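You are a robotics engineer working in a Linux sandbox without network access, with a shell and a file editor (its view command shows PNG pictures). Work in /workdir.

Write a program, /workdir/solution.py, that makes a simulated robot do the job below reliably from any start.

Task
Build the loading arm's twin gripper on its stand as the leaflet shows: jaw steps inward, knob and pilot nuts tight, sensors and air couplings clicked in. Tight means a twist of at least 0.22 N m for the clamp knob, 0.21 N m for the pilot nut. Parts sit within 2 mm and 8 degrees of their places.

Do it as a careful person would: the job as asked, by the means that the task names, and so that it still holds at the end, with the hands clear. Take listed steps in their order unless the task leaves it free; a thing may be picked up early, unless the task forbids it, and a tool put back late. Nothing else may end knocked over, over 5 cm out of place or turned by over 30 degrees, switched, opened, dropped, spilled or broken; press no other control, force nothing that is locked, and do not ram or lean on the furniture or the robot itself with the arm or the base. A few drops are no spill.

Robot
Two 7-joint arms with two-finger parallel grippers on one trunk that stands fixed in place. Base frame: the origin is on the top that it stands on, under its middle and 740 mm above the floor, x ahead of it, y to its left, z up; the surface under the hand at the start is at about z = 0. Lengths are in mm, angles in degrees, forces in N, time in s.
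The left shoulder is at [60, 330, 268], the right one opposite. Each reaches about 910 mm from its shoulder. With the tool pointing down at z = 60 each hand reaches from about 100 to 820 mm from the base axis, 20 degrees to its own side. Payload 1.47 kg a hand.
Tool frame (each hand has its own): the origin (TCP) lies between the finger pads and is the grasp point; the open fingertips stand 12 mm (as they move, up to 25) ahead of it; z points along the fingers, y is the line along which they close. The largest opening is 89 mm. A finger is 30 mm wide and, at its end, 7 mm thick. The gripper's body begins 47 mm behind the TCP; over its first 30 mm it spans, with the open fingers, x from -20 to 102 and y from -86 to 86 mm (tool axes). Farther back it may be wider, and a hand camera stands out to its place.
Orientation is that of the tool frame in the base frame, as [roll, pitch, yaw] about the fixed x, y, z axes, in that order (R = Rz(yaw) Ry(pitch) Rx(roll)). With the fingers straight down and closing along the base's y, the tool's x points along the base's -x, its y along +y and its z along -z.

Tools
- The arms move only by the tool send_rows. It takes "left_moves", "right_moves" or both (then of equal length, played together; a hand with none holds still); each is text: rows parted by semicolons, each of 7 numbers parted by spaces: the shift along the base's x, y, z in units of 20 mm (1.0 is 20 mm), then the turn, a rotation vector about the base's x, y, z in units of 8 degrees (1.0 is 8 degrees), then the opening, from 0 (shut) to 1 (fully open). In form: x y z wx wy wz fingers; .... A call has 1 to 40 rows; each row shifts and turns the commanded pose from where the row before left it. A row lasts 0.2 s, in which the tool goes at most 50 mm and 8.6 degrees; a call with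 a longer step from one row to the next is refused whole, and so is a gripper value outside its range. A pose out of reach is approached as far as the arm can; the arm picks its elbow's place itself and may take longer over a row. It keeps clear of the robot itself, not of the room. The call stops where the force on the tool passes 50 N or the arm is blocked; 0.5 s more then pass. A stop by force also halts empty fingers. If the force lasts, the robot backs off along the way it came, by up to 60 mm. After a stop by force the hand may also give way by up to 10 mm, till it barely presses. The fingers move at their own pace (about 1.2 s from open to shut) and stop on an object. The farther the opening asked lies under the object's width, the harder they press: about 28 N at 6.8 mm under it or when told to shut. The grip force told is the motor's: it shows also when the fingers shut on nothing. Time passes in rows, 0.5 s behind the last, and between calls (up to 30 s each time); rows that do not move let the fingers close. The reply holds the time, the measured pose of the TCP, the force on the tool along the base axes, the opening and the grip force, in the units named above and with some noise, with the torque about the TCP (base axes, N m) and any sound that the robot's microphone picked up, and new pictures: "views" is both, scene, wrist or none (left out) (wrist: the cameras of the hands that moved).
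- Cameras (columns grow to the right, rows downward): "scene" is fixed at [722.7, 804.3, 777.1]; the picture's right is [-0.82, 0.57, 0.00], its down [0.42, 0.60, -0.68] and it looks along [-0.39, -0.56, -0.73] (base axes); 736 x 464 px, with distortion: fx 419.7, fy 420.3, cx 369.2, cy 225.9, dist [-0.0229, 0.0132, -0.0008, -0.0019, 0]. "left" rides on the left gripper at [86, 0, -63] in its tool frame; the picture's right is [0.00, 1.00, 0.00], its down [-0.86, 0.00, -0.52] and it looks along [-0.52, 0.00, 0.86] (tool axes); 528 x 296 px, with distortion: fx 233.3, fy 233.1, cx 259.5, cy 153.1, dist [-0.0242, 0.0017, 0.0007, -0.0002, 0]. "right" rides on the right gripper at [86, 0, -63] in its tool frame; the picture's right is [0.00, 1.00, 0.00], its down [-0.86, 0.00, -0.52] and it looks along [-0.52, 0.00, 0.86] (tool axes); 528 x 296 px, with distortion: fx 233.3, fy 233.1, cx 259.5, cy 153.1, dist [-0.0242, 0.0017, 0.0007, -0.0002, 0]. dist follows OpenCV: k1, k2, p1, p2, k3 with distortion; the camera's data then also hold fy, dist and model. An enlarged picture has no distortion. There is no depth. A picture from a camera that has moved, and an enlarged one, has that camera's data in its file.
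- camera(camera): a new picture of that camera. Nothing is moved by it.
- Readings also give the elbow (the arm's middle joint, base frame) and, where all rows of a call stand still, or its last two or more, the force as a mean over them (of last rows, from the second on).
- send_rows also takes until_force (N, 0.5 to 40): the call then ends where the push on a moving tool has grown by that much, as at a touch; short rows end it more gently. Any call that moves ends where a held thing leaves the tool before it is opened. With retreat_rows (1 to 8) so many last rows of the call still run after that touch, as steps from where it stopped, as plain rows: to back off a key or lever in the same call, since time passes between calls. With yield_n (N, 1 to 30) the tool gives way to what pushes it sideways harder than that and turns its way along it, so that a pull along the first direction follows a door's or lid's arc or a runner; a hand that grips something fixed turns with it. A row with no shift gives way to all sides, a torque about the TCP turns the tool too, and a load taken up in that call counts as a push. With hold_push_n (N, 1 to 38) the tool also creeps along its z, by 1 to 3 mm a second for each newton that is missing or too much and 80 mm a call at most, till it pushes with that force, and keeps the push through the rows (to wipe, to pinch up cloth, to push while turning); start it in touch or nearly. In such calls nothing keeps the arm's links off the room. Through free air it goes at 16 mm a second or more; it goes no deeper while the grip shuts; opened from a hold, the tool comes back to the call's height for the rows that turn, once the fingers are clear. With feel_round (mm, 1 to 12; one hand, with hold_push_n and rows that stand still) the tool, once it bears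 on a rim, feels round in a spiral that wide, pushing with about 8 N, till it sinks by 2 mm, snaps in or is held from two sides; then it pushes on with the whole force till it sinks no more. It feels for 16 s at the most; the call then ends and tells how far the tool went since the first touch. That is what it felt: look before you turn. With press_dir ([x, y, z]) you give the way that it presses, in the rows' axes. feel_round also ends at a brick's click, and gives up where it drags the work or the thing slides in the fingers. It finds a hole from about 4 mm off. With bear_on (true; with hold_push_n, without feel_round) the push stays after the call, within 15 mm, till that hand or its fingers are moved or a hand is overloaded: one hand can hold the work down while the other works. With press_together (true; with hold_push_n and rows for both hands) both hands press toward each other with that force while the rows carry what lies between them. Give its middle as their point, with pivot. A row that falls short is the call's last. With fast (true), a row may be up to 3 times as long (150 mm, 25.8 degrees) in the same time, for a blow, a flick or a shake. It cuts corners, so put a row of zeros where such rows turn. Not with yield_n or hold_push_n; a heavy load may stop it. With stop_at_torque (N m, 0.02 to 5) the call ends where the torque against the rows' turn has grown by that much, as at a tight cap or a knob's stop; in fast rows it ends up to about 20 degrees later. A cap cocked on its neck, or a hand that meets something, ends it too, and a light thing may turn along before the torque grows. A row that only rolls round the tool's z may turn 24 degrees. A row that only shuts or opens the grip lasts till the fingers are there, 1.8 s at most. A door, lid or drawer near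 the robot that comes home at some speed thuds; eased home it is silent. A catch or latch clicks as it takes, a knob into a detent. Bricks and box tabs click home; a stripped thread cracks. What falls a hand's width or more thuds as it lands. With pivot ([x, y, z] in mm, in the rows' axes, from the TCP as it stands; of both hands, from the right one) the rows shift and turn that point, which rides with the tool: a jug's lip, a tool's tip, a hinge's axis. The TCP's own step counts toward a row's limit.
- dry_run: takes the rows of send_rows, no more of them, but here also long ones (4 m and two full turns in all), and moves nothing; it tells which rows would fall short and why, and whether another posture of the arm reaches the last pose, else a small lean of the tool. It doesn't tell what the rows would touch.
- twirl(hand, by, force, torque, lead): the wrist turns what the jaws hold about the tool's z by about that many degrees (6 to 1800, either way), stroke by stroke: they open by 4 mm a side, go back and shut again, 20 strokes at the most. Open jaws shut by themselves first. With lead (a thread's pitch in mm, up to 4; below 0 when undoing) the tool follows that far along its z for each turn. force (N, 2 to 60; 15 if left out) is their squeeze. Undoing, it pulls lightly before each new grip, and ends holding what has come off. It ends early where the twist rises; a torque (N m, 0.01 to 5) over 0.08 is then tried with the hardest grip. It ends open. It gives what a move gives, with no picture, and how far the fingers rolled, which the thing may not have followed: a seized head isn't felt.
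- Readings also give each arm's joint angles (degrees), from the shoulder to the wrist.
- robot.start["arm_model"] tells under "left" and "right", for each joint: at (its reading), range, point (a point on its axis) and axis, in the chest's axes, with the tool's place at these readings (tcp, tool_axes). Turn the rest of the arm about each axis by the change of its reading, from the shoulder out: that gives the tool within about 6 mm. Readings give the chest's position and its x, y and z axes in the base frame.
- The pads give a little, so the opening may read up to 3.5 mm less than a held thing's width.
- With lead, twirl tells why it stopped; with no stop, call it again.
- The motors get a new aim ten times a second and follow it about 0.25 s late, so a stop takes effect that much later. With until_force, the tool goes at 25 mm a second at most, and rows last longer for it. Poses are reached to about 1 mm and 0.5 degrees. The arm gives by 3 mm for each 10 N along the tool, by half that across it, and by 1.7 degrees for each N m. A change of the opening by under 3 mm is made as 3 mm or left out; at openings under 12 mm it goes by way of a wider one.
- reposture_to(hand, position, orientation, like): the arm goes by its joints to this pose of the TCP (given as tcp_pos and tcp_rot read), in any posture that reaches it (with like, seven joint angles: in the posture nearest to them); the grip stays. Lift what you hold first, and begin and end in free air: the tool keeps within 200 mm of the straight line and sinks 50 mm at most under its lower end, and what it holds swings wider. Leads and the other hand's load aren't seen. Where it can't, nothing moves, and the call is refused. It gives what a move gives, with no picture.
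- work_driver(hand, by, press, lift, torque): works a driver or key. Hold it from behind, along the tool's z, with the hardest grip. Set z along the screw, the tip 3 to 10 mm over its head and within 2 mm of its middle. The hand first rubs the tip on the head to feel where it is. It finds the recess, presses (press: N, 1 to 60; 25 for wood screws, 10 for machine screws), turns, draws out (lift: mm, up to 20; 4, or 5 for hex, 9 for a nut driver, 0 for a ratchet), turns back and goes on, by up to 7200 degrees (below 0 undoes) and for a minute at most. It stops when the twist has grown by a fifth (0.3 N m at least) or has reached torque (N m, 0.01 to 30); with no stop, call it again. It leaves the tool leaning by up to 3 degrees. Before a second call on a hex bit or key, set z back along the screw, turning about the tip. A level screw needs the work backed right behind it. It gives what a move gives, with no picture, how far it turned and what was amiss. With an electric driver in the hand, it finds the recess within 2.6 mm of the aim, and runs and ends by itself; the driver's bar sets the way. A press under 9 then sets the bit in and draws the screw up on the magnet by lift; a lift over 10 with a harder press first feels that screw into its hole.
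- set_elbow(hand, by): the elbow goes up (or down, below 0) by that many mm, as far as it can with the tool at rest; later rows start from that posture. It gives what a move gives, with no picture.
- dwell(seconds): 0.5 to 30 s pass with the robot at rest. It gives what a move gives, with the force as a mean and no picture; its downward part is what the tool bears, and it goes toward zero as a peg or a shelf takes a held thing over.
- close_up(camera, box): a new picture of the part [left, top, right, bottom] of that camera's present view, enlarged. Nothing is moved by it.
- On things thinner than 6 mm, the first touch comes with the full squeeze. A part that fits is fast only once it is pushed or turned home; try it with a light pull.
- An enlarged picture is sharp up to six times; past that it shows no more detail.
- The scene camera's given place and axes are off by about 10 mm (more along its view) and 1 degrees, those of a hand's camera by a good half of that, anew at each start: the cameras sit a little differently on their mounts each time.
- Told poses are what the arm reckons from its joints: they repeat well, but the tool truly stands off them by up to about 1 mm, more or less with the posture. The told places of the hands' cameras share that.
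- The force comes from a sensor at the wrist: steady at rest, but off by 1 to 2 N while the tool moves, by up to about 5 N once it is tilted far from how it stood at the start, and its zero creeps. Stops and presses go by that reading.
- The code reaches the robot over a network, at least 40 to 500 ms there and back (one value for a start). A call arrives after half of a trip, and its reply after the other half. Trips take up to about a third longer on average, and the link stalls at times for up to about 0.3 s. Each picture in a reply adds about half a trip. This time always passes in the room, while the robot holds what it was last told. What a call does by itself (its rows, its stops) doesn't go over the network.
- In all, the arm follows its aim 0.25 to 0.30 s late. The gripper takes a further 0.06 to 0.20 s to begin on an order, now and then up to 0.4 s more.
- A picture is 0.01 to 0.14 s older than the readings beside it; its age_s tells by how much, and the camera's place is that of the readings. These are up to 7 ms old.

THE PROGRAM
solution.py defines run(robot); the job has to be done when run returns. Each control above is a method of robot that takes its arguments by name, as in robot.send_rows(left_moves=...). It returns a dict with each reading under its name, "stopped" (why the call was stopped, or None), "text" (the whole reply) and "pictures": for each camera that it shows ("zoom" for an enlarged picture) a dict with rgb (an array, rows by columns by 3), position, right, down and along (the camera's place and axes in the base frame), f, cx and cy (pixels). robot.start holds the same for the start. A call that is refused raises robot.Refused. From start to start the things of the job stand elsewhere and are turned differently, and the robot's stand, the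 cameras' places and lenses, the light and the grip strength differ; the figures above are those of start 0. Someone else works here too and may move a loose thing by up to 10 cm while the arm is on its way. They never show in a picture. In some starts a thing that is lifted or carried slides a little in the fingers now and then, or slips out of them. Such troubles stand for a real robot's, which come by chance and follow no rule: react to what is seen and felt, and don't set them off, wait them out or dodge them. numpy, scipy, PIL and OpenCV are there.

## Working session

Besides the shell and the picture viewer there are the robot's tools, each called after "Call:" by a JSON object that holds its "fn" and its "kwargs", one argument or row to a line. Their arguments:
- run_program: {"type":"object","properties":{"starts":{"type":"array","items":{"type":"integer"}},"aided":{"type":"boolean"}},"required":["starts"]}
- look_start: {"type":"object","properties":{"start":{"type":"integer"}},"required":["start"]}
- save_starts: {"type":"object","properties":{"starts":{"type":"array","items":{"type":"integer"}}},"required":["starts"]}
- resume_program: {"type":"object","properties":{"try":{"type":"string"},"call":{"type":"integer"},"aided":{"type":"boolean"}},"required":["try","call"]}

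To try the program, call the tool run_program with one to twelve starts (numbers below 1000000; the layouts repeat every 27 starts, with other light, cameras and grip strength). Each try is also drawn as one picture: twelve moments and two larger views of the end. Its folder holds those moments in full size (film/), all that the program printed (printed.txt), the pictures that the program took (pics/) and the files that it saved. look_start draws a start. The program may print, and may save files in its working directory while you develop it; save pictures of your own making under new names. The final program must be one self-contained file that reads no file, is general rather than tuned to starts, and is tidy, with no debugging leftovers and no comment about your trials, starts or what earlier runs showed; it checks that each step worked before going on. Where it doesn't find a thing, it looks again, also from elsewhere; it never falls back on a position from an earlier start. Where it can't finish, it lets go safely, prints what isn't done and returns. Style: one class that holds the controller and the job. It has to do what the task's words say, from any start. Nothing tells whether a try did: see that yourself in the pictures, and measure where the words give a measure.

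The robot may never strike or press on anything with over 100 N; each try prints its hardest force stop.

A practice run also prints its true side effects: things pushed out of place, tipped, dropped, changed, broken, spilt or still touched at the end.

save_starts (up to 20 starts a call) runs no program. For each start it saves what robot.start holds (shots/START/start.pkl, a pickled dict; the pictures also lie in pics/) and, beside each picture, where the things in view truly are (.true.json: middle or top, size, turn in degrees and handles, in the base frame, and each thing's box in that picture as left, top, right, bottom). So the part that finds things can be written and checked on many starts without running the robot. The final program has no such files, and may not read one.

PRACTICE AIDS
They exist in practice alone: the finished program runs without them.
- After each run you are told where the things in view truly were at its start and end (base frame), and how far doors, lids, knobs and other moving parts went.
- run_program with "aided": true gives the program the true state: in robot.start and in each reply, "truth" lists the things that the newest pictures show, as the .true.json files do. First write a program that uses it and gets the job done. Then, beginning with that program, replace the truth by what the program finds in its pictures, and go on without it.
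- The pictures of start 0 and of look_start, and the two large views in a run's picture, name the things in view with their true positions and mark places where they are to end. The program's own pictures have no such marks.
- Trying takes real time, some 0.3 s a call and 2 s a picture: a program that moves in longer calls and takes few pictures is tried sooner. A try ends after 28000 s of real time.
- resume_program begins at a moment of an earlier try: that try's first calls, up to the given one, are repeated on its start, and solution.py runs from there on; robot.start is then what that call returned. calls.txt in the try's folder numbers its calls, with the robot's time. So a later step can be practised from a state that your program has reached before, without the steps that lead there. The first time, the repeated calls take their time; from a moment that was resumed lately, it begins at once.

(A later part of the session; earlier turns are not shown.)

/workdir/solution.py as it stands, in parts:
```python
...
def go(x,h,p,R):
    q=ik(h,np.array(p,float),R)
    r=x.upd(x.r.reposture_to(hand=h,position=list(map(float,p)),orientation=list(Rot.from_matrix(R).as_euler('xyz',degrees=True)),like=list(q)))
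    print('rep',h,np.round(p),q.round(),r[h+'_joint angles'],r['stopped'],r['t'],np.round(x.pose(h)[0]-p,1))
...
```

View /workdir/v/a.png

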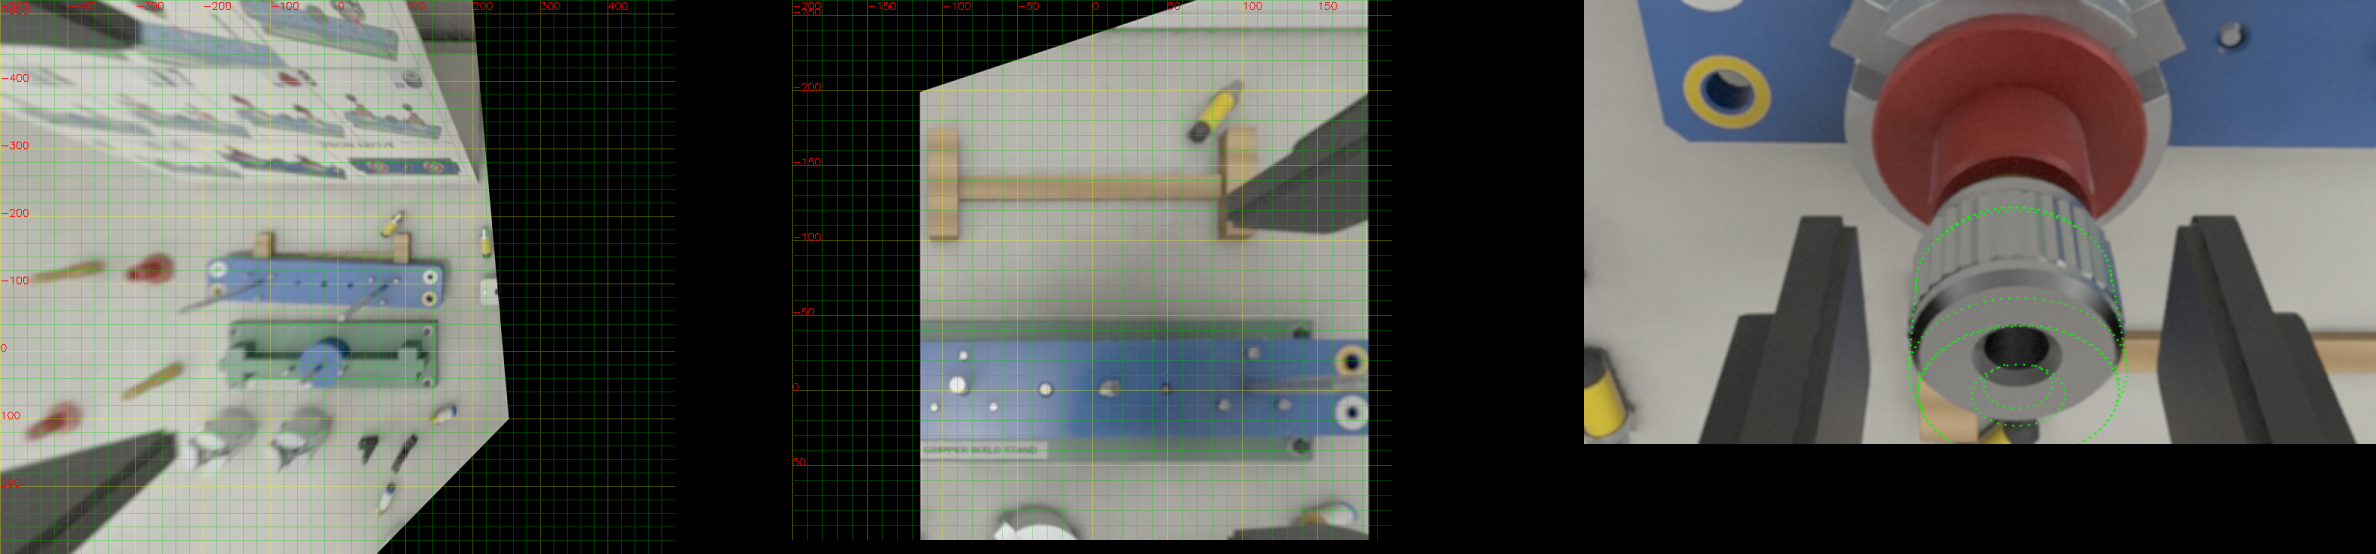

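```bash
cd /workdir
mkdir -p src; cat > src/a_geometry.py <<'E'
"""Builds the twin gripper on its stand, in the order of the leaflet.

Things are found by matching solid models against the hand cameras' pictures. Every move is
checked against a model of the bench, and every step is checked by feel and by sight.
Lengths are in mm and angles in degrees; a pose is a 4 x 4 matrix.
"""
import itertools

import cv2
import numpy as np
from scipy.spatial.transform import Rotation

# ---------------------------------------------------------------- poses

UP = np.array([0.0, 0.0, 1.0])


def turn(vector):
    return cv2.Rodrigues(np.radians(np.asarray(vector, float)))[0]


def turn_vector(rotation):
    return np.degrees(Rotation.from_matrix(rotation).as_rotvec())


def frame(x=0.0, y=0.0, z=0.0, roll=0.0, pitch=0.0, yaw=0.0):
    (cr, cp, cy), (sr, sp, sy) = (f(np.radians([roll, pitch, yaw])) for f in (np.cos, np.sin))
    return np.array([[cy * cp, cy * sp * sr - sy * cr, cy * sp * cr + sy * sr, x],
                     [sy * cp, sy * sp * sr + cy * cr, sy * sp * cr - cy * sr, y],
                     [-sp, cp * sr, cp * cr, z],
                     [0.0, 0.0, 0.0, 1.0]])


def pose_of(position, rotation):
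    pose = np.eye(4)
    pose[:3, :3], pose[:3, 3] = rotation, position
    return pose


def inverse(pose):
    return pose_of(-pose[:3, :3].T @ pose[:3, 3], pose[:3, :3].T)


def place(pose, points):
    return np.asarray(points, float) @ pose[:3, :3].T + pose[:3, 3]


def nudged(pose, change):
    """The pose shifted by change[:3] and turned about its origin by change[3:], in outer axes."""
    return pose_of(pose[:3, 3] + change[:3], turn(change[3:6]) @ pose[:3, :3])


def raised(pose, height):
    return pose_of(pose[:3, 3] + height * UP, pose[:3, :3])


def gap(a, b):
    """The shift and the turn between two poses."""
    cosine = (np.trace(a[:3, :3].T @ b[:3, :3]) - 1) / 2
    return np.linalg.norm(a[:3, 3] - b[:3, 3]), np.degrees(np.arccos(np.clip(cosine, -1, 1)))


def tilt(pose):
    return np.degrees(np.arccos(np.clip(pose[2, 2], -1, 1)))


def heading(vector):
    return np.degrees(np.arctan2(vector[1], vector[0]))


def wrapped(angle):
    return (angle + 180) % 360 - 180


def unit(vector):
    return vector / (np.linalg.norm(vector, axis=-1, keepdims=True) + 1e-12)


def line(start, end, stride=40.0, swing=8.0):
    """Poses on the straight way from start (left out) to end."""
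    change = np.r_[end[:3, 3] - start[:3, 3], turn_vector(end[:3, :3] @ start[:3, :3].T)]
    shift, angle = gap(start, end)
    count = max(1, int(np.ceil(max(shift / stride, angle / swing))))
    return [nudged(start, change * (i + 1) / count) for i in range(count)]


# ---------------------------------------------------------------- solids

def lathe(profile, colour, x=0.0, y=0.0, pose=None):
    """A turned solid given by (radius, height) pairs; without a colour it is a hole."""
    profile = np.array(profile, float)
    radius, low, high = profile[:, 0].max(), profile[0, 1], profile[-1, 1]
    ring = np.exp(1j * np.linspace(0, 2 * np.pi, 16, endpoint=False))
    corners = [(r * c.real, r * c.imag, z) for r, z in profile for c in ring]
    return dict(round=True, shape=profile, colour=colour, corners=np.array(corners),
                pose=frame(x, y) if pose is None else pose,
                low=np.array([-radius, -radius, low]), high=np.array([radius, radius, high]))


def prism(outline, low, high, colour, pose=None):
    """A solid raised from a convex, anticlockwise outline."""
    outline = np.array(outline, float)
    corners = np.array([(x, y, z) for z in (low, high) for x, y in outline])
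    return dict(round=False, shape=outline, colour=colour, corners=corners,
                pose=frame() if pose is None else pose, low=corners.min(0), high=corners.max(0))


def block(x0, x1, y0, y1, low, high, colour, pose=None, corner=0.0):
    outline = [(x0 + corner, y0), (x1 - corner, y0), (x1, y0 + corner), (x1, y1 - corner),
               (x1 - corner, y1), (x0 + corner, y1), (x0, y1 - corner), (x0, y0 + corner)]
    return prism(outline if corner else outline[::2], low, high, colour, pose)


def post(radius, low, high, colour, x=0.0, y=0.0, chamfer=0.0):
    top = [(radius, high - chamfer), (radius - chamfer, high)] if chamfer else [(radius, high)]
    return lathe([(radius, low)] + top, colour, x, y)


def hole(radius, low, high, x=0.0, y=0.0, chamfer=0.7):
    return post(radius, low, high, None, x, y) if not chamfer else lathe(
        [(radius, low), (radius, high - chamfer), (radius + chamfer, high)], None, x, y)


def bounds(solids, pose):
    """The bounding boxes and cylinders of solids, one row each: pose inverse, half size, round."""
    rows = [np.r_[inverse(pose @ s['pose'] @ frame(*(s['low'] + s['high']) / 2))[:3].ravel(),
                  (s['high'] - s['low']) / 2, s['round']] for s in solids if s['colour']]
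    return np.array(rows).reshape(-1, 16)


def in_bounds_axes(boxes, points):
    maps = boxes[:, :12].reshape(-1, 3, 4)
    return points @ maps[:, :, :3].transpose(0, 2, 1) + maps[:, None, :, 3]


def distances(boxes, points):
    """The signed distance from each bounding shape (rows) to each point (columns)."""
    local = np.abs(in_bounds_axes(boxes, points))
    rounds = boxes[:, 15] > 0
    local[rounds, :, 0] = np.hypot(local[rounds, :, 0], local[rounds, :, 1])
    local[rounds, :, 1] = -1e3
    local -= boxes[:, None, 12:15]
    return np.linalg.norm(np.maximum(local, 0), axis=2) + np.minimum(local.max(2), 0)


def hidden_by(boxes, points, eye):
    """Which points have one of the bounding shapes between them and the eye."""
    if not len(boxes) or not len(points):
        return np.zeros(len(points), bool)
    start = in_bounds_axes(boxes, points)
    way = in_bounds_axes(boxes, eye[None]) - start + 1e-9
    half = boxes[:, None, 12:15]
    ends = np.stack([(-half - start) / way, (half - start) / way])
    enter, leave = ends.min(0).max(2), ends.max(0).min(2)
    a, b = (way[..., :2] ** 2).sum(2), (start[..., :2] * way[..., :2]).sum(2)
    root = np.sqrt(np.maximum(b * b - a * ((start[..., :2] ** 2).sum(2) - half[..., 0] ** 2), 0))
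    rounds = boxes[:, 15:] > 0
    enter = np.where(rounds, np.maximum(enter, (-b - root) / a), enter)
    leave = np.where(rounds, np.minimum(leave, (-b + root) / a), leave)
    return (np.minimum(leave, 1) - np.maximum(enter, 0) > 0.006).any(0)


def within(solids, points, skin=0.15):
    """Which points lie in the material of a model; holes count after the solids before them."""
    full = np.zeros(len(points), bool)
    for solid in solids:
        margin = skin if solid['colour'] else -skin
        local = place(inverse(solid['pose']), points)
        near = np.flatnonzero(((local > solid['low'] + margin)
                               & (local < solid['high'] - margin)).all(1))
        local, shape = local[near], solid['shape']
        if solid['round']:
            hit = np.hypot(*local[:, :2].T) < np.interp(local[:, 2], *shape.T[::-1]) - margin
        else:
            inward = unit(np.roll(shape, -1, 0) - shape)[:, ::-1] * [-1, 1]
            hit = (local[:, :2] @ inward.T - (shape * inward).sum(1) > margin).all(1)
        full[near[hit]] = bool(solid['colour'])
    return full


def edge_points(solids, eye, spacing):
    """Points on the edges and outlines of a model that the eye sees, and their directions."""
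    points, directions = [], []
    for solid in solids:
        shape, lines, arcs = solid['shape'], [], []
        if solid['round']:
            x, y, z = place(inverse(solid['pose']), eye)
            for radius, height in shape:
                count = max(10, int(2 * np.pi * radius / spacing))
                ring = np.exp(2j * np.pi * np.arange(count) / count)
                arcs.append(np.c_[radius * ring.real, radius * ring.imag, np.full(count, height),
                                  -ring.imag, ring.real, np.zeros(count)])
            for (r0, z0), (r1, z1) in zip(shape, shape[1:]):
                cosine = (r0 + (r1 - r0) * (z - z0) / (z1 - z0)) / (np.hypot(x, y) + 1e-9)
                if solid['colour'] and abs(cosine) < 1:
                    for angle in np.arctan2(y, x) + np.arccos(cosine) * np.array([1, -1]):
                        c, s = np.cos(angle), np.sin(angle)
                        lines.append((r0 * c, r0 * s, z0, r1 * c, r1 * s, z1))
        else:
            low, high = solid['low'][2], solid['high'][2]
            sides = unit(np.roll(shape, -1, 0) - shape)
            for a, b, bend in zip(shape, np.roll(shape, -1, 0), (sides * np.roll(sides, 1, 0)).sum(1)):
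                lines += [(*a, low, *b, low), (*a, high, *b, high)] + [(*a, low, *a, high)] * int(bend < 0.8)
        if lines:
            start, way = np.hsplit(np.array(lines), 2)
            way = way - start
            counts = np.round(np.linalg.norm(way, axis=1) / spacing).astype(int)
            index = np.repeat(np.arange(len(lines)), counts)
            share = (np.arange(len(index)) - (np.cumsum(counts) - counts)[index] + 0.5) / counts[index]
            arcs.append(np.c_[start[index] + share[:, None] * way[index], unit(way[index])])
        found = np.vstack(arcs)
        points.append(place(solid['pose'], found[:, :3]))
        directions.append(found[:, 3:] @ solid['pose'][:3, :3].T)
    points, directions = np.vstack(points), np.vstack(directions)
    for steps in (np.array([0.4, 0.9, 1.6, 2.6]), np.r_[4:20:2.0, 20:64:4.0]):
        rays = points[:, None] + steps[:, None] * unit(eye - points)[:, None]
        seen = ~within(solids, rays.reshape(-1, 3)).reshape(-1, len(steps)).any(1)
        points, directions = points[seen], directions[seen]
    return points, directions


E
cat > src/b_models.py <<'E'
# ---------------------------------------------------------------- the things of the job

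BAR_SEAT = 28.0             # heights over the bench, on the stand
BAR_TOP = 40.0
RODS = (-85.0, 85.0)
SLOTS = (90.0, 210.0, 330.0)
SOCKET_X, SOCKET_Y = 146.0, 15.0
RACK_TOP = 15.5
RACK_HOLES = {'sensor': (-60.0, -20.0), 'coupling': (20.0, 60.0)}


def polar(radius, angle):
    return radius * np.cos(np.radians(angle)), radius * np.sin(np.radians(angle))


def stand_model():
    solids = [block(-149.6, 149.6, -47.7, 47.7, 0, 10, 'green'), post(30, 10, 27.4, 'blue'),
              post(4, 28, 56, 'grey', chamfer=1), block(-120.3, -29.9, -45.8, -34.4, 10, 10.1, 'white'),
              post(4, 28, 39, 'grey', -36, chamfer=1), post(3, 28, 39, 'grey', 36, chamfer=1)]
    for side in (frame(), frame(yaw=180)):
        solids += [block(29, 140, -8, 8, 10, 27.7, 'green', side),
                   block(106.2, 129.8, -23.8, 23.8, 10, 27.7, 'green', side)]
    return solids


def bar_model():
    solids = [block(-161.8, 161.8, -28.9, 28.9, 0, 11.9, 'blue', corner=5),
              hole(4.3, 0, 11.9), hole(4.2, 0, 11.9, -36), hole(3.2, 0, 11.9, 36)]
    for rod in RODS:
        solids.append(post(4, 11.9, 85.8, 'grey', rod, chamfer=1))
        solids += [post(2.7, 11.9, 17.4, 'grey', rod + x, y, 0.8) for x, y in (polar(20, a) for a in SLOTS)]
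    for x in (-SOCKET_X, SOCKET_X):
        solids += [post(9.6, 11.9, 12, 'yellow', x, SOCKET_Y), hole(5.25, 0, 12, x, SOCKET_Y),
                   post(9.6, 11.9, 12, 'white', x, -SOCKET_Y), hole(3.75, 0, 12, x, -SOCKET_Y)]
    return solids


def body_model():
    solids = [lathe([(29, 0), (29, 12), (29, 25.4)], 'grey')]
    land = [polar(29, a) for a in np.linspace(-47, 47, 14)] + [polar(13.2, 30.5), polar(13.2, -30.5)]
    for angle in SLOTS:
        solids += [prism(land, 25.4, 35.6, 'grey', frame(yaw=angle + 60)),
                   block(27.5, 34, -5.8, 5.8, 17.6, 25.4, 'grey', frame(yaw=angle)),
                   post(2.45, 25.4, 33.6, 'grey', *polar(18.55, angle), 0.8)]
    return solids + [hole(11, 12, 25.4, chamfer=0), hole(4.4, 0, 12)]


def rack_model():
    holes = [hole(radius, 3, RACK_TOP, x, chamfer=0.5)
             for kind, radius in (('sensor', 5.2), ('coupling', 3.65)) for x in RACK_HOLES[kind]]
    return [block(-85, 85, -18, 18, 0, RACK_TOP, 'white', corner=4)] + holes


MODELS = {
    'stand': stand_model(),
    'rack': rack_model(),
    'rest': [block(-110, -90, -38, 38, 0, 12, 'wood'), block(90, 110, -38, 38, 0, 12, 'wood'),
             block(-90, 90, -8, 8, 0, 6, 'wood')],
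    'bar': bar_model(),
    'knob': [post(10, 0, 10, 'black'), post(17.6, 10, 32, 'black', chamfer=1), hole(4.3, 0, 32, chamfer=1.2)],
    'body': body_model(),
    'piston': [lathe([(9.8, 0), (10.4, 0.6), (10.4, 21.6), (9.8, 22.2)], 'gold'),
               post(7.9, 22.2, 44.9, 'gold', chamfer=0.7), hole(4.4, 0, 44.9)],
    'jaw': [block(-13, 12.9, -5.9, 5.9, 0, 9.6, 'black'), block(0.2, 12.9, -5.9, 5.9, 9.6, 17.8, 'black'),
            block(7.4, 12.9, -5.9, 5.9, 17.8, 28.8, 'black'), hole(2.75, 0, 9.6, -6.6, chamfer=0.6)],
    'cover': [post(24, 0, 4.6, 'red', chamfer=0.75), post(13, 4.6, 23.8, 'red', chamfer=0.75),
              hole(8.3, 0, 23.8)],
    'nut': [lathe([(12.4, 0), (13.7, 1.5), (13.7, 20.3), (12.4, 21.8)], 'grey'), hole(4.3, 0, 21.8, chamfer=1.5)],
    'coupling': [lathe([(2.7, 0), (3.4, 0.8), (3.4, 10)], 'gold'), post(8, 10, 15, 'gold'),
                 post(6.5, 15, 34, 'white'), post(7, 34, 38, 'blue', chamfer=0.8)],
    'sensor': [lathe([(4.1, 0), (4.9, 0.8), (4.9, 9.9)], 'grey'), post(8, 9.9, 13.9, 'grey'),
               post(6.5, 13.9, 35.9, 'yellow'), post(6.5, 35.9, 43.7, 'black', chamfer=1.5)],
}

# The leaflet on its easel and the wall behind it, in the stand's frame.
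SURROUNDINGS = [block(-212, 212, 0, 345, -12, 0, 'white', frame(0, 242, 0, roll=66)),
                block(-212, 212, 290, 460, 0, 90, 'white'), block(-212, 212, 340, 460, 0, 220, 'white'),
                block(-1500, 1500, 452, 700, -50, 1500, 'white')]

E
cat > src/c_arm.py <<'E'
# ---------------------------------------------------------------- the robot

HANDS = ('left', 'right')
SHOULDERS = {'left': np.array([60.0, 330.0, 268.0]), 'right': np.array([60.0, -330.0, 268.0])}
UPPER_ARM, FOREARM = np.hypot(52.5, 293.0), np.hypot(77.5, 342.5)
WRIST_OFFSET, HAND_LENGTH = 76.0, 247.0
FULL_OPENING = 89.0
DOWNWARD = frame(roll=180)
CAMERA_MOUNT = frame(86, 0, -63, pitch=-31.1) @ frame(yaw=90)
MAST = [post(72, 0, 70, 'grey', -45), block(-130, 60, -45, 45, 45, 110, 'black'),
        post(50, 0, 1200, 'black', -70)]


def posture(hand, pose):
    """Joint angles, elbow and wrist for a tool pose with the elbow up; None if out of easy reach."""
    shoulder, along = SHOULDERS[hand], pose[:3, 2]
    offset = (pose[:3, 3] - shoulder) * [1, 1, 0]
    for _ in range(6):
        offset = unit(offset - along * (offset @ along))
        wrist = pose[:3, 3] - HAND_LENGTH * along - WRIST_OFFSET * offset - shoulder
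        span = np.linalg.norm(wrist)
        reach = np.clip(span, 140, UPPER_ARM + FOREARM - 8)
        outward = unit(wrist * [1, 1, 0])
        slope = np.arctan2(wrist @ outward, wrist[2])
        upper = slope - np.arccos((UPPER_ARM ** 2 + reach ** 2 - FOREARM ** 2) / (2 * UPPER_ARM * reach))
        lower = slope + np.arccos((FOREARM ** 2 + reach ** 2 - UPPER_ARM ** 2) / (2 * FOREARM * reach))
        lower += np.arctan2(77.5, 342.5)
        forearm = np.sin(lower) * outward + np.cos(lower) * UP
        offset = offset + unit(forearm - along * (forearm @ along))
    offset = unit(offset)
    if span != reach or wrist @ outward < 70:
        return None
    hinge, across = unit(np.cross(forearm, along)), np.cross(UP, outward)
    sense = 1 if hand == 'right' else -1
    lift = upper - np.arctan2(52.5, 293.0)
    joints = np.degrees([sense * np.arctan2(outward[1], outward[0]), lift, 0, lower - lift,
                         sense * np.arctan2(np.cross(across, hinge) @ forearm, across @ hinge),
                         np.arccos(forearm @ along),
                         sense * np.arctan2(np.cross(offset, pose[:3, 0]) @ along, offset @ pose[:3, 0])])
    if (np.abs(joints) > [165, 105, 1, 178, 110, 165, 163]).any() or joints[5] < 12:
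        return None
    return joints, shoulder + UPPER_ARM * (np.sin(upper) * outward + np.cos(upper) * UP), shoulder + wrist


def arm_terms(hand, pose, wrist_angle):
    """A tool pose as bearing, radius, height, lean and roll, all relative to the arm's base."""
    offset = pose[:3, 3] - SHOULDERS[hand] * [1, 1, 0]
    bearing = heading(offset)
    relative = turn([0, 0, -bearing]) @ pose[:3, :3] @ DOWNWARD[:3, :3]
    lean = unit(np.cross(UP, relative[:, 2])) * tilt(relative)
    roll = heading((turn(-lean) @ relative)[:, 0])
    expected = wrist_angle * (1 if hand == 'left' else -1)
    return np.array([bearing, np.hypot(*offset[:2]), offset[2], *lean[:2], expected + wrapped(roll - expected)])


def arm_pose(hand, terms):
    bearing, radius, height, lean_x, lean_y, roll = terms
    return (frame(*SHOULDERS[hand][:2], yaw=bearing) @ pose_of([radius, 0, height], turn([lean_x, lean_y, 0]))
            @ frame(yaw=roll) @ DOWNWARD)


def fingertip(opening):
    """How far the fingertips stand ahead of the tool's origin."""
    return np.sqrt(55.0 ** 2 - (opening / 2 - 9) ** 2) - 30.0


def finger_solids(opening):
    tip, inner = fingertip(opening), opening / 2
    solids = []
    for side in (frame(), frame(yaw=180)):
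        solids += [block(-15.5, 15.5, inner, inner + 7, tip - 42, tip, 'black', side),
                   block(-10, 10, inner + 6, inner + 13, tip - 44, tip - 9, 'black', side),
                   block(-15, 15, inner - 2, inner + 18, tip - 65, tip - 40, 'black', side)]
    return solids


def hand_balls(opening):
    """The hand as balls (x, y, z, radius) in the tool's frame."""
    tip, inner = fingertip(opening), opening / 2
    knuckle = np.interp(opening, [13, 36, 62, 89], [52, 62, 72, 80]), np.interp(opening, [13, 89], [-46, -72])
    balls = []
    for side in (-1, 1):
        balls += [(x, side * (inner + y), tip - z, 1) for x in np.linspace(-14, 14, 6)
                  for y in (1, 6) for z in (1, 7, 14, 22, 30, 38)]
        balls += [(x, side * (inner + 9), tip - z, 3.5) for x in (-6, 0, 6) for z in (13, 20, 28, 36)]
        balls += [(x, side * (inner + 8), tip - 47, 8) for x in (-8, 8)]
        balls += [(0, side * (inner + 8 + s * (knuckle[0] - inner - 8)), tip - 47 + s * (knuckle[1] - tip + 47), 8)
                  for s in (0.33, 0.67, 1)]
    balls += [(x, y, -58, 11) for x in (-10, 10) for y in np.linspace(-42, 42, 8)]
    balls += [(0, y, z, r) for z, r in ((-80, 28), (-110, 33), (-140, 38)) for y in (-24, 0, 24)]
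    balls += [(-42, y, z, 17) for y in (-8, 8) for z in (-95, -110)]
    balls += [(92, 0, -79, 23), (70, 0, -100, 10), (52, 0, -112, 10), (0, 0, -175, 56), (0, 0, -230, 55)]
    return np.array(balls, float)


def arm_balls(hand, elbow, wrist):
    shoulder = SHOULDERS[hand]
    return np.array([(*(shoulder + elbow) / 2, 75), (*elbow, 75), (*(2 * elbow + wrist) / 3, 70),
                     (*(elbow + 2 * wrist) / 3, 65), (*wrist, 65)])


def arm_base(hand):
    x, y = SHOULDERS[hand][:2]
    return [post(64, 0, 12, 'white', x, y), post(47, 12, 340, 'white', x, y),
            block(x - 95, x - 40, y - 30, y + 30, 20, 65, 'white')]


E
cat > src/d_vision.py <<'E'
# ---------------------------------------------------------------- seeing

def pixels(view, points):
    """Where points, given in the camera's frame, show in its picture."""
    depth = np.maximum(points[..., 2:], 1.0)
    return view['centre'] + view['f'] * points[..., :2] / depth


def camera_pose(picture):
    axes = np.c_[picture['right'], picture['down'], picture['along']]
    return pose_of(picture['position'], Rotation.from_matrix(axes).as_matrix())


def on_plane(view, pixel, height):
    """The point at a height over the bench that a pixel shows."""
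    ray = view['pose'][:3, :3] @ np.r_[(np.asarray(pixel) - view['centre']) / view['f'], 1]
    return view['pose'][:3, 3] + ray * (height - view['pose'][2, 3]) / min(ray[2], -1e-3)


def nearest_edges(view, spots, normals, reach):
    """For each spot the way along its normal to the likeliest edge, and how clear that edge is."""
    steps = np.arange(-reach - 1, reach + 1.01, 0.5)
    grid = (spots[:, None] + steps[:, None] * normals[:, None]).astype(np.float32)
    profile = cv2.remap(view['image'], grid[..., 0], grid[..., 1], cv2.INTER_LINEAR,
                        borderMode=cv2.BORDER_REPLICATE)
    slope = np.linalg.norm(profile[:, 2:] - profile[:, :-2], axis=2)
    before, peak, after, steps = slope[:, :-2], slope[:, 1:-1], slope[:, 2:], steps[2:-2]
    contrast = (peak / (0.05 * profile[:, 2:-2].mean(2) + view['grain'])) ** 2
    clarity = np.where((peak >= before) & (peak > after), contrast / (contrast + 1), 0)
    best = np.arange(len(spots)), np.argmax(clarity * np.exp(-1.5 * (steps / reach) ** 2), 1)
    bend = np.minimum(before[best] - 2 * peak[best] + after[best], -1e-6)
    return steps[best[1]] + np.clip(0.25 * (before[best] - after[best]) / bend, -0.5, 0.5), clarity[best]


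def seen_edges(view, solids, pose, camera, blockers):
    """The edge points of a model that show in a view, with their directions, in the model's frame."""
    to_camera = inverse(camera) @ pose
    size = max(np.max(s['high'] - s['low']) for s in solids)
    spacing = np.clip(4 * np.linalg.norm(to_camera[:3, 3]) / view['f'], max(1.0, size / 120), 3.0)
    points, directions = edge_points(solids, inverse(to_camera)[:3, 3], spacing)
    local = place(to_camera, points)
    spots = pixels(view, local)
    keep = (local[:, 2] > 20) & (spots > 3).all(1) & (spots < np.array(view['image'].shape[1::-1]) - 4).all(1)
    keep &= np.abs((unit(local) * (directions @ to_camera[:3, :3].T)).sum(1)) < 0.97
    keep[keep] = ~hidden_by(blockers, place(pose, points[keep]), camera[:3, 3])
    return points[keep], directions[keep]


def fit_edges(sights, spread, reaches):
    """Finds the unknowns that lay models' edges on the pictures' edges.

    A sight is (view, solids, blockers, poses), where poses(unknowns) gives the model's and the
    camera's pose. The unknowns start at zero and are expected within spread; reaches lists, round
    by round, how far from the model an edge is sought. Returns the unknowns and, for each sight,
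    the share of its edge points that lie on a clear edge.
    """
    spread = np.asarray(spread, float)
    free, unknowns = np.flatnonzero(spread > 0), np.zeros(len(spread))
    edges, shares = {}, np.zeros(len(sights))
    for round_, reach in enumerate(reaches):
        slopes, misses = [np.diag(3 / spread[free])], [-3 * unknowns[free] / spread[free]]
        for i, (view, solids, blockers, poses) in enumerate(sights):
            pose, camera = poses(unknowns)
            if round_ % 4 == 0:
                edges[i] = seen_edges(view, solids, pose, camera, blockers)
            points, directions = edges[i]
            if len(points) < 12:
                shares[i] = 0
                continue
            local = place(inverse(camera) @ pose, points)
            spots = pixels(view, local)
            tangents = unit(pixels(view, place(inverse(camera) @ pose, points + 0.1 * directions)) - spots)
            normals = tangents[:, ::-1] * [-1, 1]
            scale = view['f'] / np.median(local[:, 2])
            window = max(2.0, reach * scale)
            miss, clarity = nearest_edges(view, spots, normals, window)
            weight = np.sqrt(clarity / (1 + (miss / (0.35 * window)) ** 2))
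            slope = np.empty((len(points), len(free)))
            for column, j in enumerate(free):
                pose, camera = poses(unknowns + 0.01 * (np.arange(len(spread)) == j))
                moved = pixels(view, place(inverse(camera) @ pose, points))
                slope[:, column] = ((moved - spots) * normals).sum(1) / 0.01
            slopes.append(slope * weight[:, None])
            misses.append(miss * weight)
            shares[i] = np.mean(clarity * np.exp(-(miss / max(1.3, 0.4 * scale)) ** 2))
        if len(free):
            unknowns[free] += np.linalg.lstsq(np.vstack(slopes), np.concatenate(misses), rcond=None)[0]
    return unknowns, shares


def fit_pose(views, solids, pose, spread, reaches, blockers=None):
    """A model's pose fitted to views, and the share of its edges that are found."""
    sights = [(view, solids, view['fingers'] if blockers is None else np.vstack([view['fingers'], blockers]),
               lambda change, view=view: (nudged(pose, change), view['pose'])) for view in views]
    change, shares = fit_edges(sights, spread, reaches)
    return nudged(pose, change), shares.mean()


def plan_view(picture, height, cell):
    """A picture laid flat on a plane over the bench: rows run along x, columns along y."""
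    x, y = np.meshgrid(np.arange(0, 900, cell), np.arange(-700, 700, cell), indexing='ij')
    local = place(inverse(camera_pose(picture)), np.stack([x, y, np.full(x.shape, height)], -1))
    flat = local[..., :2] / np.maximum(local[..., 2:], 1)
    square = np.minimum((flat ** 2).sum(2, keepdims=True), 2.5)
    k1, k2 = picture.get('dist', (0, 0))[:2]
    spots = ([picture['cx'], picture['cy']] + picture['f'] * flat * (1 + k1 * square + k2 * square ** 2))
    spots = spots.astype(np.float32)
    return cv2.remap(picture['rgb'], spots[..., 0], spots[..., 1], cv2.INTER_LINEAR)


def rough_stand(pictures):
    """Where the green plate with the blue hub shows best in wide pictures, and how well."""
    cell, green, blue, count = 5.0, 0, 0, 0
    for picture in pictures:
        flat = plan_view(picture, 18.0, cell).astype(np.float32)
        shown = flat.sum(2) > 0
        if shown.sum() < 500:
            continue
        tone = np.log(flat + 8)
        tone -= np.median(tone[shown], axis=0)
        red_part, green_part, blue_part = tone.transpose(2, 0, 1)
        green += shown * np.clip((green_part - red_part - 0.12) / 0.15, 0, 1) * (green_part > blue_part - 0.12)
        blue += shown * (blue_part - red_part > 0.4) * (blue_part > green_part + 0.15)
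        count += shown
    green, blue = (np.float32(m / np.sqrt(np.maximum(count, 1))) for m in (green, blue))
    x, y = np.meshgrid(*[np.arange(-36, 37) * cell] * 2, indexing='ij')
    hub = cv2.filter2D(blue, -1, np.float32(np.hypot(x, y) < 30), borderType=cv2.BORDER_CONSTANT)
    best = 0.0, None
    for yaw in np.arange(-180, 0, 3.0):
        along, across = np.abs(place(frame(yaw=-yaw), np.stack([x, y, 0 * x], -1)))[..., :2].transpose(2, 0, 1)
        plate = (along < 150) & (across < 48)
        mask = np.float32(plate & (np.hypot(x, y) > 30)) - 0.7 * (~plate & (along < 170) & (across < 70))
        score = (cv2.filter2D(green, -1, np.float32(mask), borderType=cv2.BORDER_CONSTANT) + hub) / plate.sum()
        i, j = np.unravel_index(np.argmax(score), score.shape)
        if score[i, j] > best[0]:
            best = score[i, j], frame(i * cell, j * cell - 700, yaw=yaw)
    return best[1], best[0]


E
cat > build.py <<'E'
import sys,glob
src=''.join(open(f).read() for f in sorted(glob.glob('/workdir/src/*.py')))
for f in sys.argv[1:]: src+='\n\n'+open(f).read()
open('/workdir/solution.py','w').write(src)
open('/workdir/lib.py','w').write(src)
compile(src,'solution.py','exec')
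E
python3 build.py; cat > t.py <<'E'
from lib import *
import pickle,json,time
for s in range(20):
    d=pickle.load(open(f'shots/{s}/start.pkl','rb'));t=time.time()
    S,sc=rough_stand(d['pictures'].values())
    b=json.load(open(f'shots/{s}/pics/000_scene.true.json'))['things'][0]
    S2,sc2=rough_stand([d['pictures']['scene']])
    print(s,S[:2,3],heading(S[:,0]).round(),round(sc,2),place(inverse(S),b['centre']).round(),b['yaw'],'|',S2[:2,3],heading(S2[:,0]).round(),round(sc2,2),round(time.time()-t,2),[place(inverse(S),SHOULDERS[h])[:2].round() for h in HANDS])
for h in HANDS:
    T=pose_of(d[h+'_tcp_pos'],frame(0,0,0,*d[h+'_tcp_rot'])[:3,:3]);te=arm_terms(h,T,d[h+'_joint angles'][6]);print(posture(h,T),d[h+'_joint angles'],te,gap(arm_pose(h,te),T))
E
python3 t.py
```

```text
0 [370. 210.] -138.0 1.11 [  5. 118.  55.] 43.0 | [375. 220.] -135.0 0.82 0.36 [array([ 150., -297.]), array([592., 194.])]
1 [ 370. -195.] -48.0 1.03 [ -6. 136.  55.] -45.0 | [ 380. -190.] -45.0 0.82 0.29 [array([-598.,  121.]), array([-107., -321.])]
2 [365. 260.] -135.0 1.17 [ -8. 136.  55.] -135.0 | [360. 250.] -135.0 0.83 0.31 [array([ 166., -265.]), array([633., 202.])]
3 [ 355. -270.] -45.0 1.21 [  8. 150.  55.] -45.0 | [ 340. -280.] -45.0 0.8 0.37 [array([-633.,  216.]), array([-166., -251.])]
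4 [360. 200.] -141.0 1.1 [-61. 200.  50.] -134.0 | [355. 210.] -135.0 0.83 0.29 [array([ 151., -290.]), array([567., 223.])]
5 [365. 265.] -135.0 1.16 [ -5. 139.  55.] -135.0 | [365. 265.] -135.0 0.83 0.33 [array([ 170., -262.]), array([636., 205.])]
6 [355. 270.] -141.0 1.07 [-24. 148.  55.] -135.0 | [345. 280.] -135.0 0.83 0.33 [array([ 191., -232.]), array([607., 281.])]
7 [ 365. -270.] -45.0 1.1 [  1. 143.  55.] -45.0 | [ 345. -285.] -45.0 0.82 0.32 [array([-640.,  209.]), array([-173., -258.])]
8 [340. 250.] -138.0 0.95 [-56.  87.  50.] 45.0 | [340. 260.] -135.0 0.84 0.34 [array([ 155., -247.]), array([596., 244.])]
9 [370. 200.] -135.0 1.12 [ 18. 161.  55.] 42.0 | [355. 215.] -135.0 0.83 0.29 [array([ 127., -311.]), array([594., 156.])]
10 [370. 205.] -135.0 1.01 [  6. 144.  55.] -135.0 | [370. 210.] -135.0 0.8 0.36 [array([ 131., -308.]), array([598., 159.])]
11 [365. 190.] -135.0 0.97 [ -8. 136.  55.] -135.0 | [335. 200.] -135.0 0.83 0.29 [array([ 117., -315.]), array([583., 152.])]
12 [400. 235.] -135.0 0.95 [ -1. 144.  55.] -135.0 | [390. 265.] -135.0 0.81 0.29 [array([ 173., -308.]), array([640., 159.])]
13 [365. 195.] -135.0 1.29 [ -4. 140.  55.] -135.0 | [365. 190.] -135.0 0.78 0.38 [array([ 120., -311.]), array([587., 156.])]
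14 [ 375. -270.] -45.0 1.2 [ -6. 136.  55.] -45.0 | [ 395. -290.] -45.0 0.8 0.3 [array([-647.,  202.]), array([-180., -265.])]
15 [ 375. -270.] -51.0 1.01 [-20. 134.  55.] -45.0 | [ 385. -260.] -45.0 0.79 0.33 [array([-665.,  133.]), array([-152., -283.])]
16 [405. 235.] -135.0 1.34 [  3. 140.  55.] -135.0 | [400. 235.] -135.0 0.83 0.36 [array([ 177., -311.]), array([643., 156.])]
17 [360. 270.] -135.0 1.31 [ -5. 146.  55.] -135.0 | [360. 260.] -135.0 0.82 0.26 [array([ 170., -255.]), array([636., 212.])]
18 [370. 265.] -135.0 1.21 [-52. 107.  55.] -150.0 | [370. 265.] -135.0 0.79 0.38 [array([ 173., -265.]), array([640., 202.])]
19 [310. 195.] -135.0 0.95 [  7. 129.  55.] -135.0 | [315. 195.] -138.0 0.72 0.32 [array([  81., -272.]), array([548., 194.])]
None [-32.8, -25.7, 19.7, 129.6, 8.8, 75.0, 162.8] [ 8.85526893e+00  3.55335475e+02  2.91700000e+02 -9.88080347e-02
  1.53939034e-02  1.71144731e+02] (np.float64(0.0), np.float64(0.0))
(array([ 4.02548587e+01,  9.57009788e+00,  0.00000000e+00,  9.53005326e+01,
       -5.17564507e-15,  7.51293695e+01, -1.39745141e+02]), array([ 136.68548017, -265.06978474,  548.19395832]), array([404.49849668, -38.3103412 , 535.2       ])) [30.7, 9.7, 10.5, 95.3, -1.8, 75.1, -138.4] [ 40.25485872 527.40012325 288.2          0.           0.
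 139.74514128] (np.float64(1.0658141036401503e-14), np.float64(0.0))
```

```bash
cd /workdir; wc -l src/*.py; cat build.py; ls; ls runs
```

```text
  221 src/a_geometry.py
   79 src/b_models.py
  107 src/c_arm.py
  139 src/d_vision.py
  546 total
import sys,glob
src=''.join(open(f).read() for f in sorted(glob.glob('/workdir/src/*.py')))
for f in sys.argv[1:]: src+='\n\n'+open(f).read()
open('/workdir/solution.py','w').write(src)
open('/workdir/lib.py','w').write(src)
compile(src,'solution.py','exec')
build.py
cal0.npy
dev
kin0.py
lay.py
lib.py
meas1.py
meas2.py
meas3.py
mont.py
ortho.py
pics
runs
shots
solution.py
src
start0
t.py
v
002_start1
003_start0
004_start0
005_start0
006_start0
```

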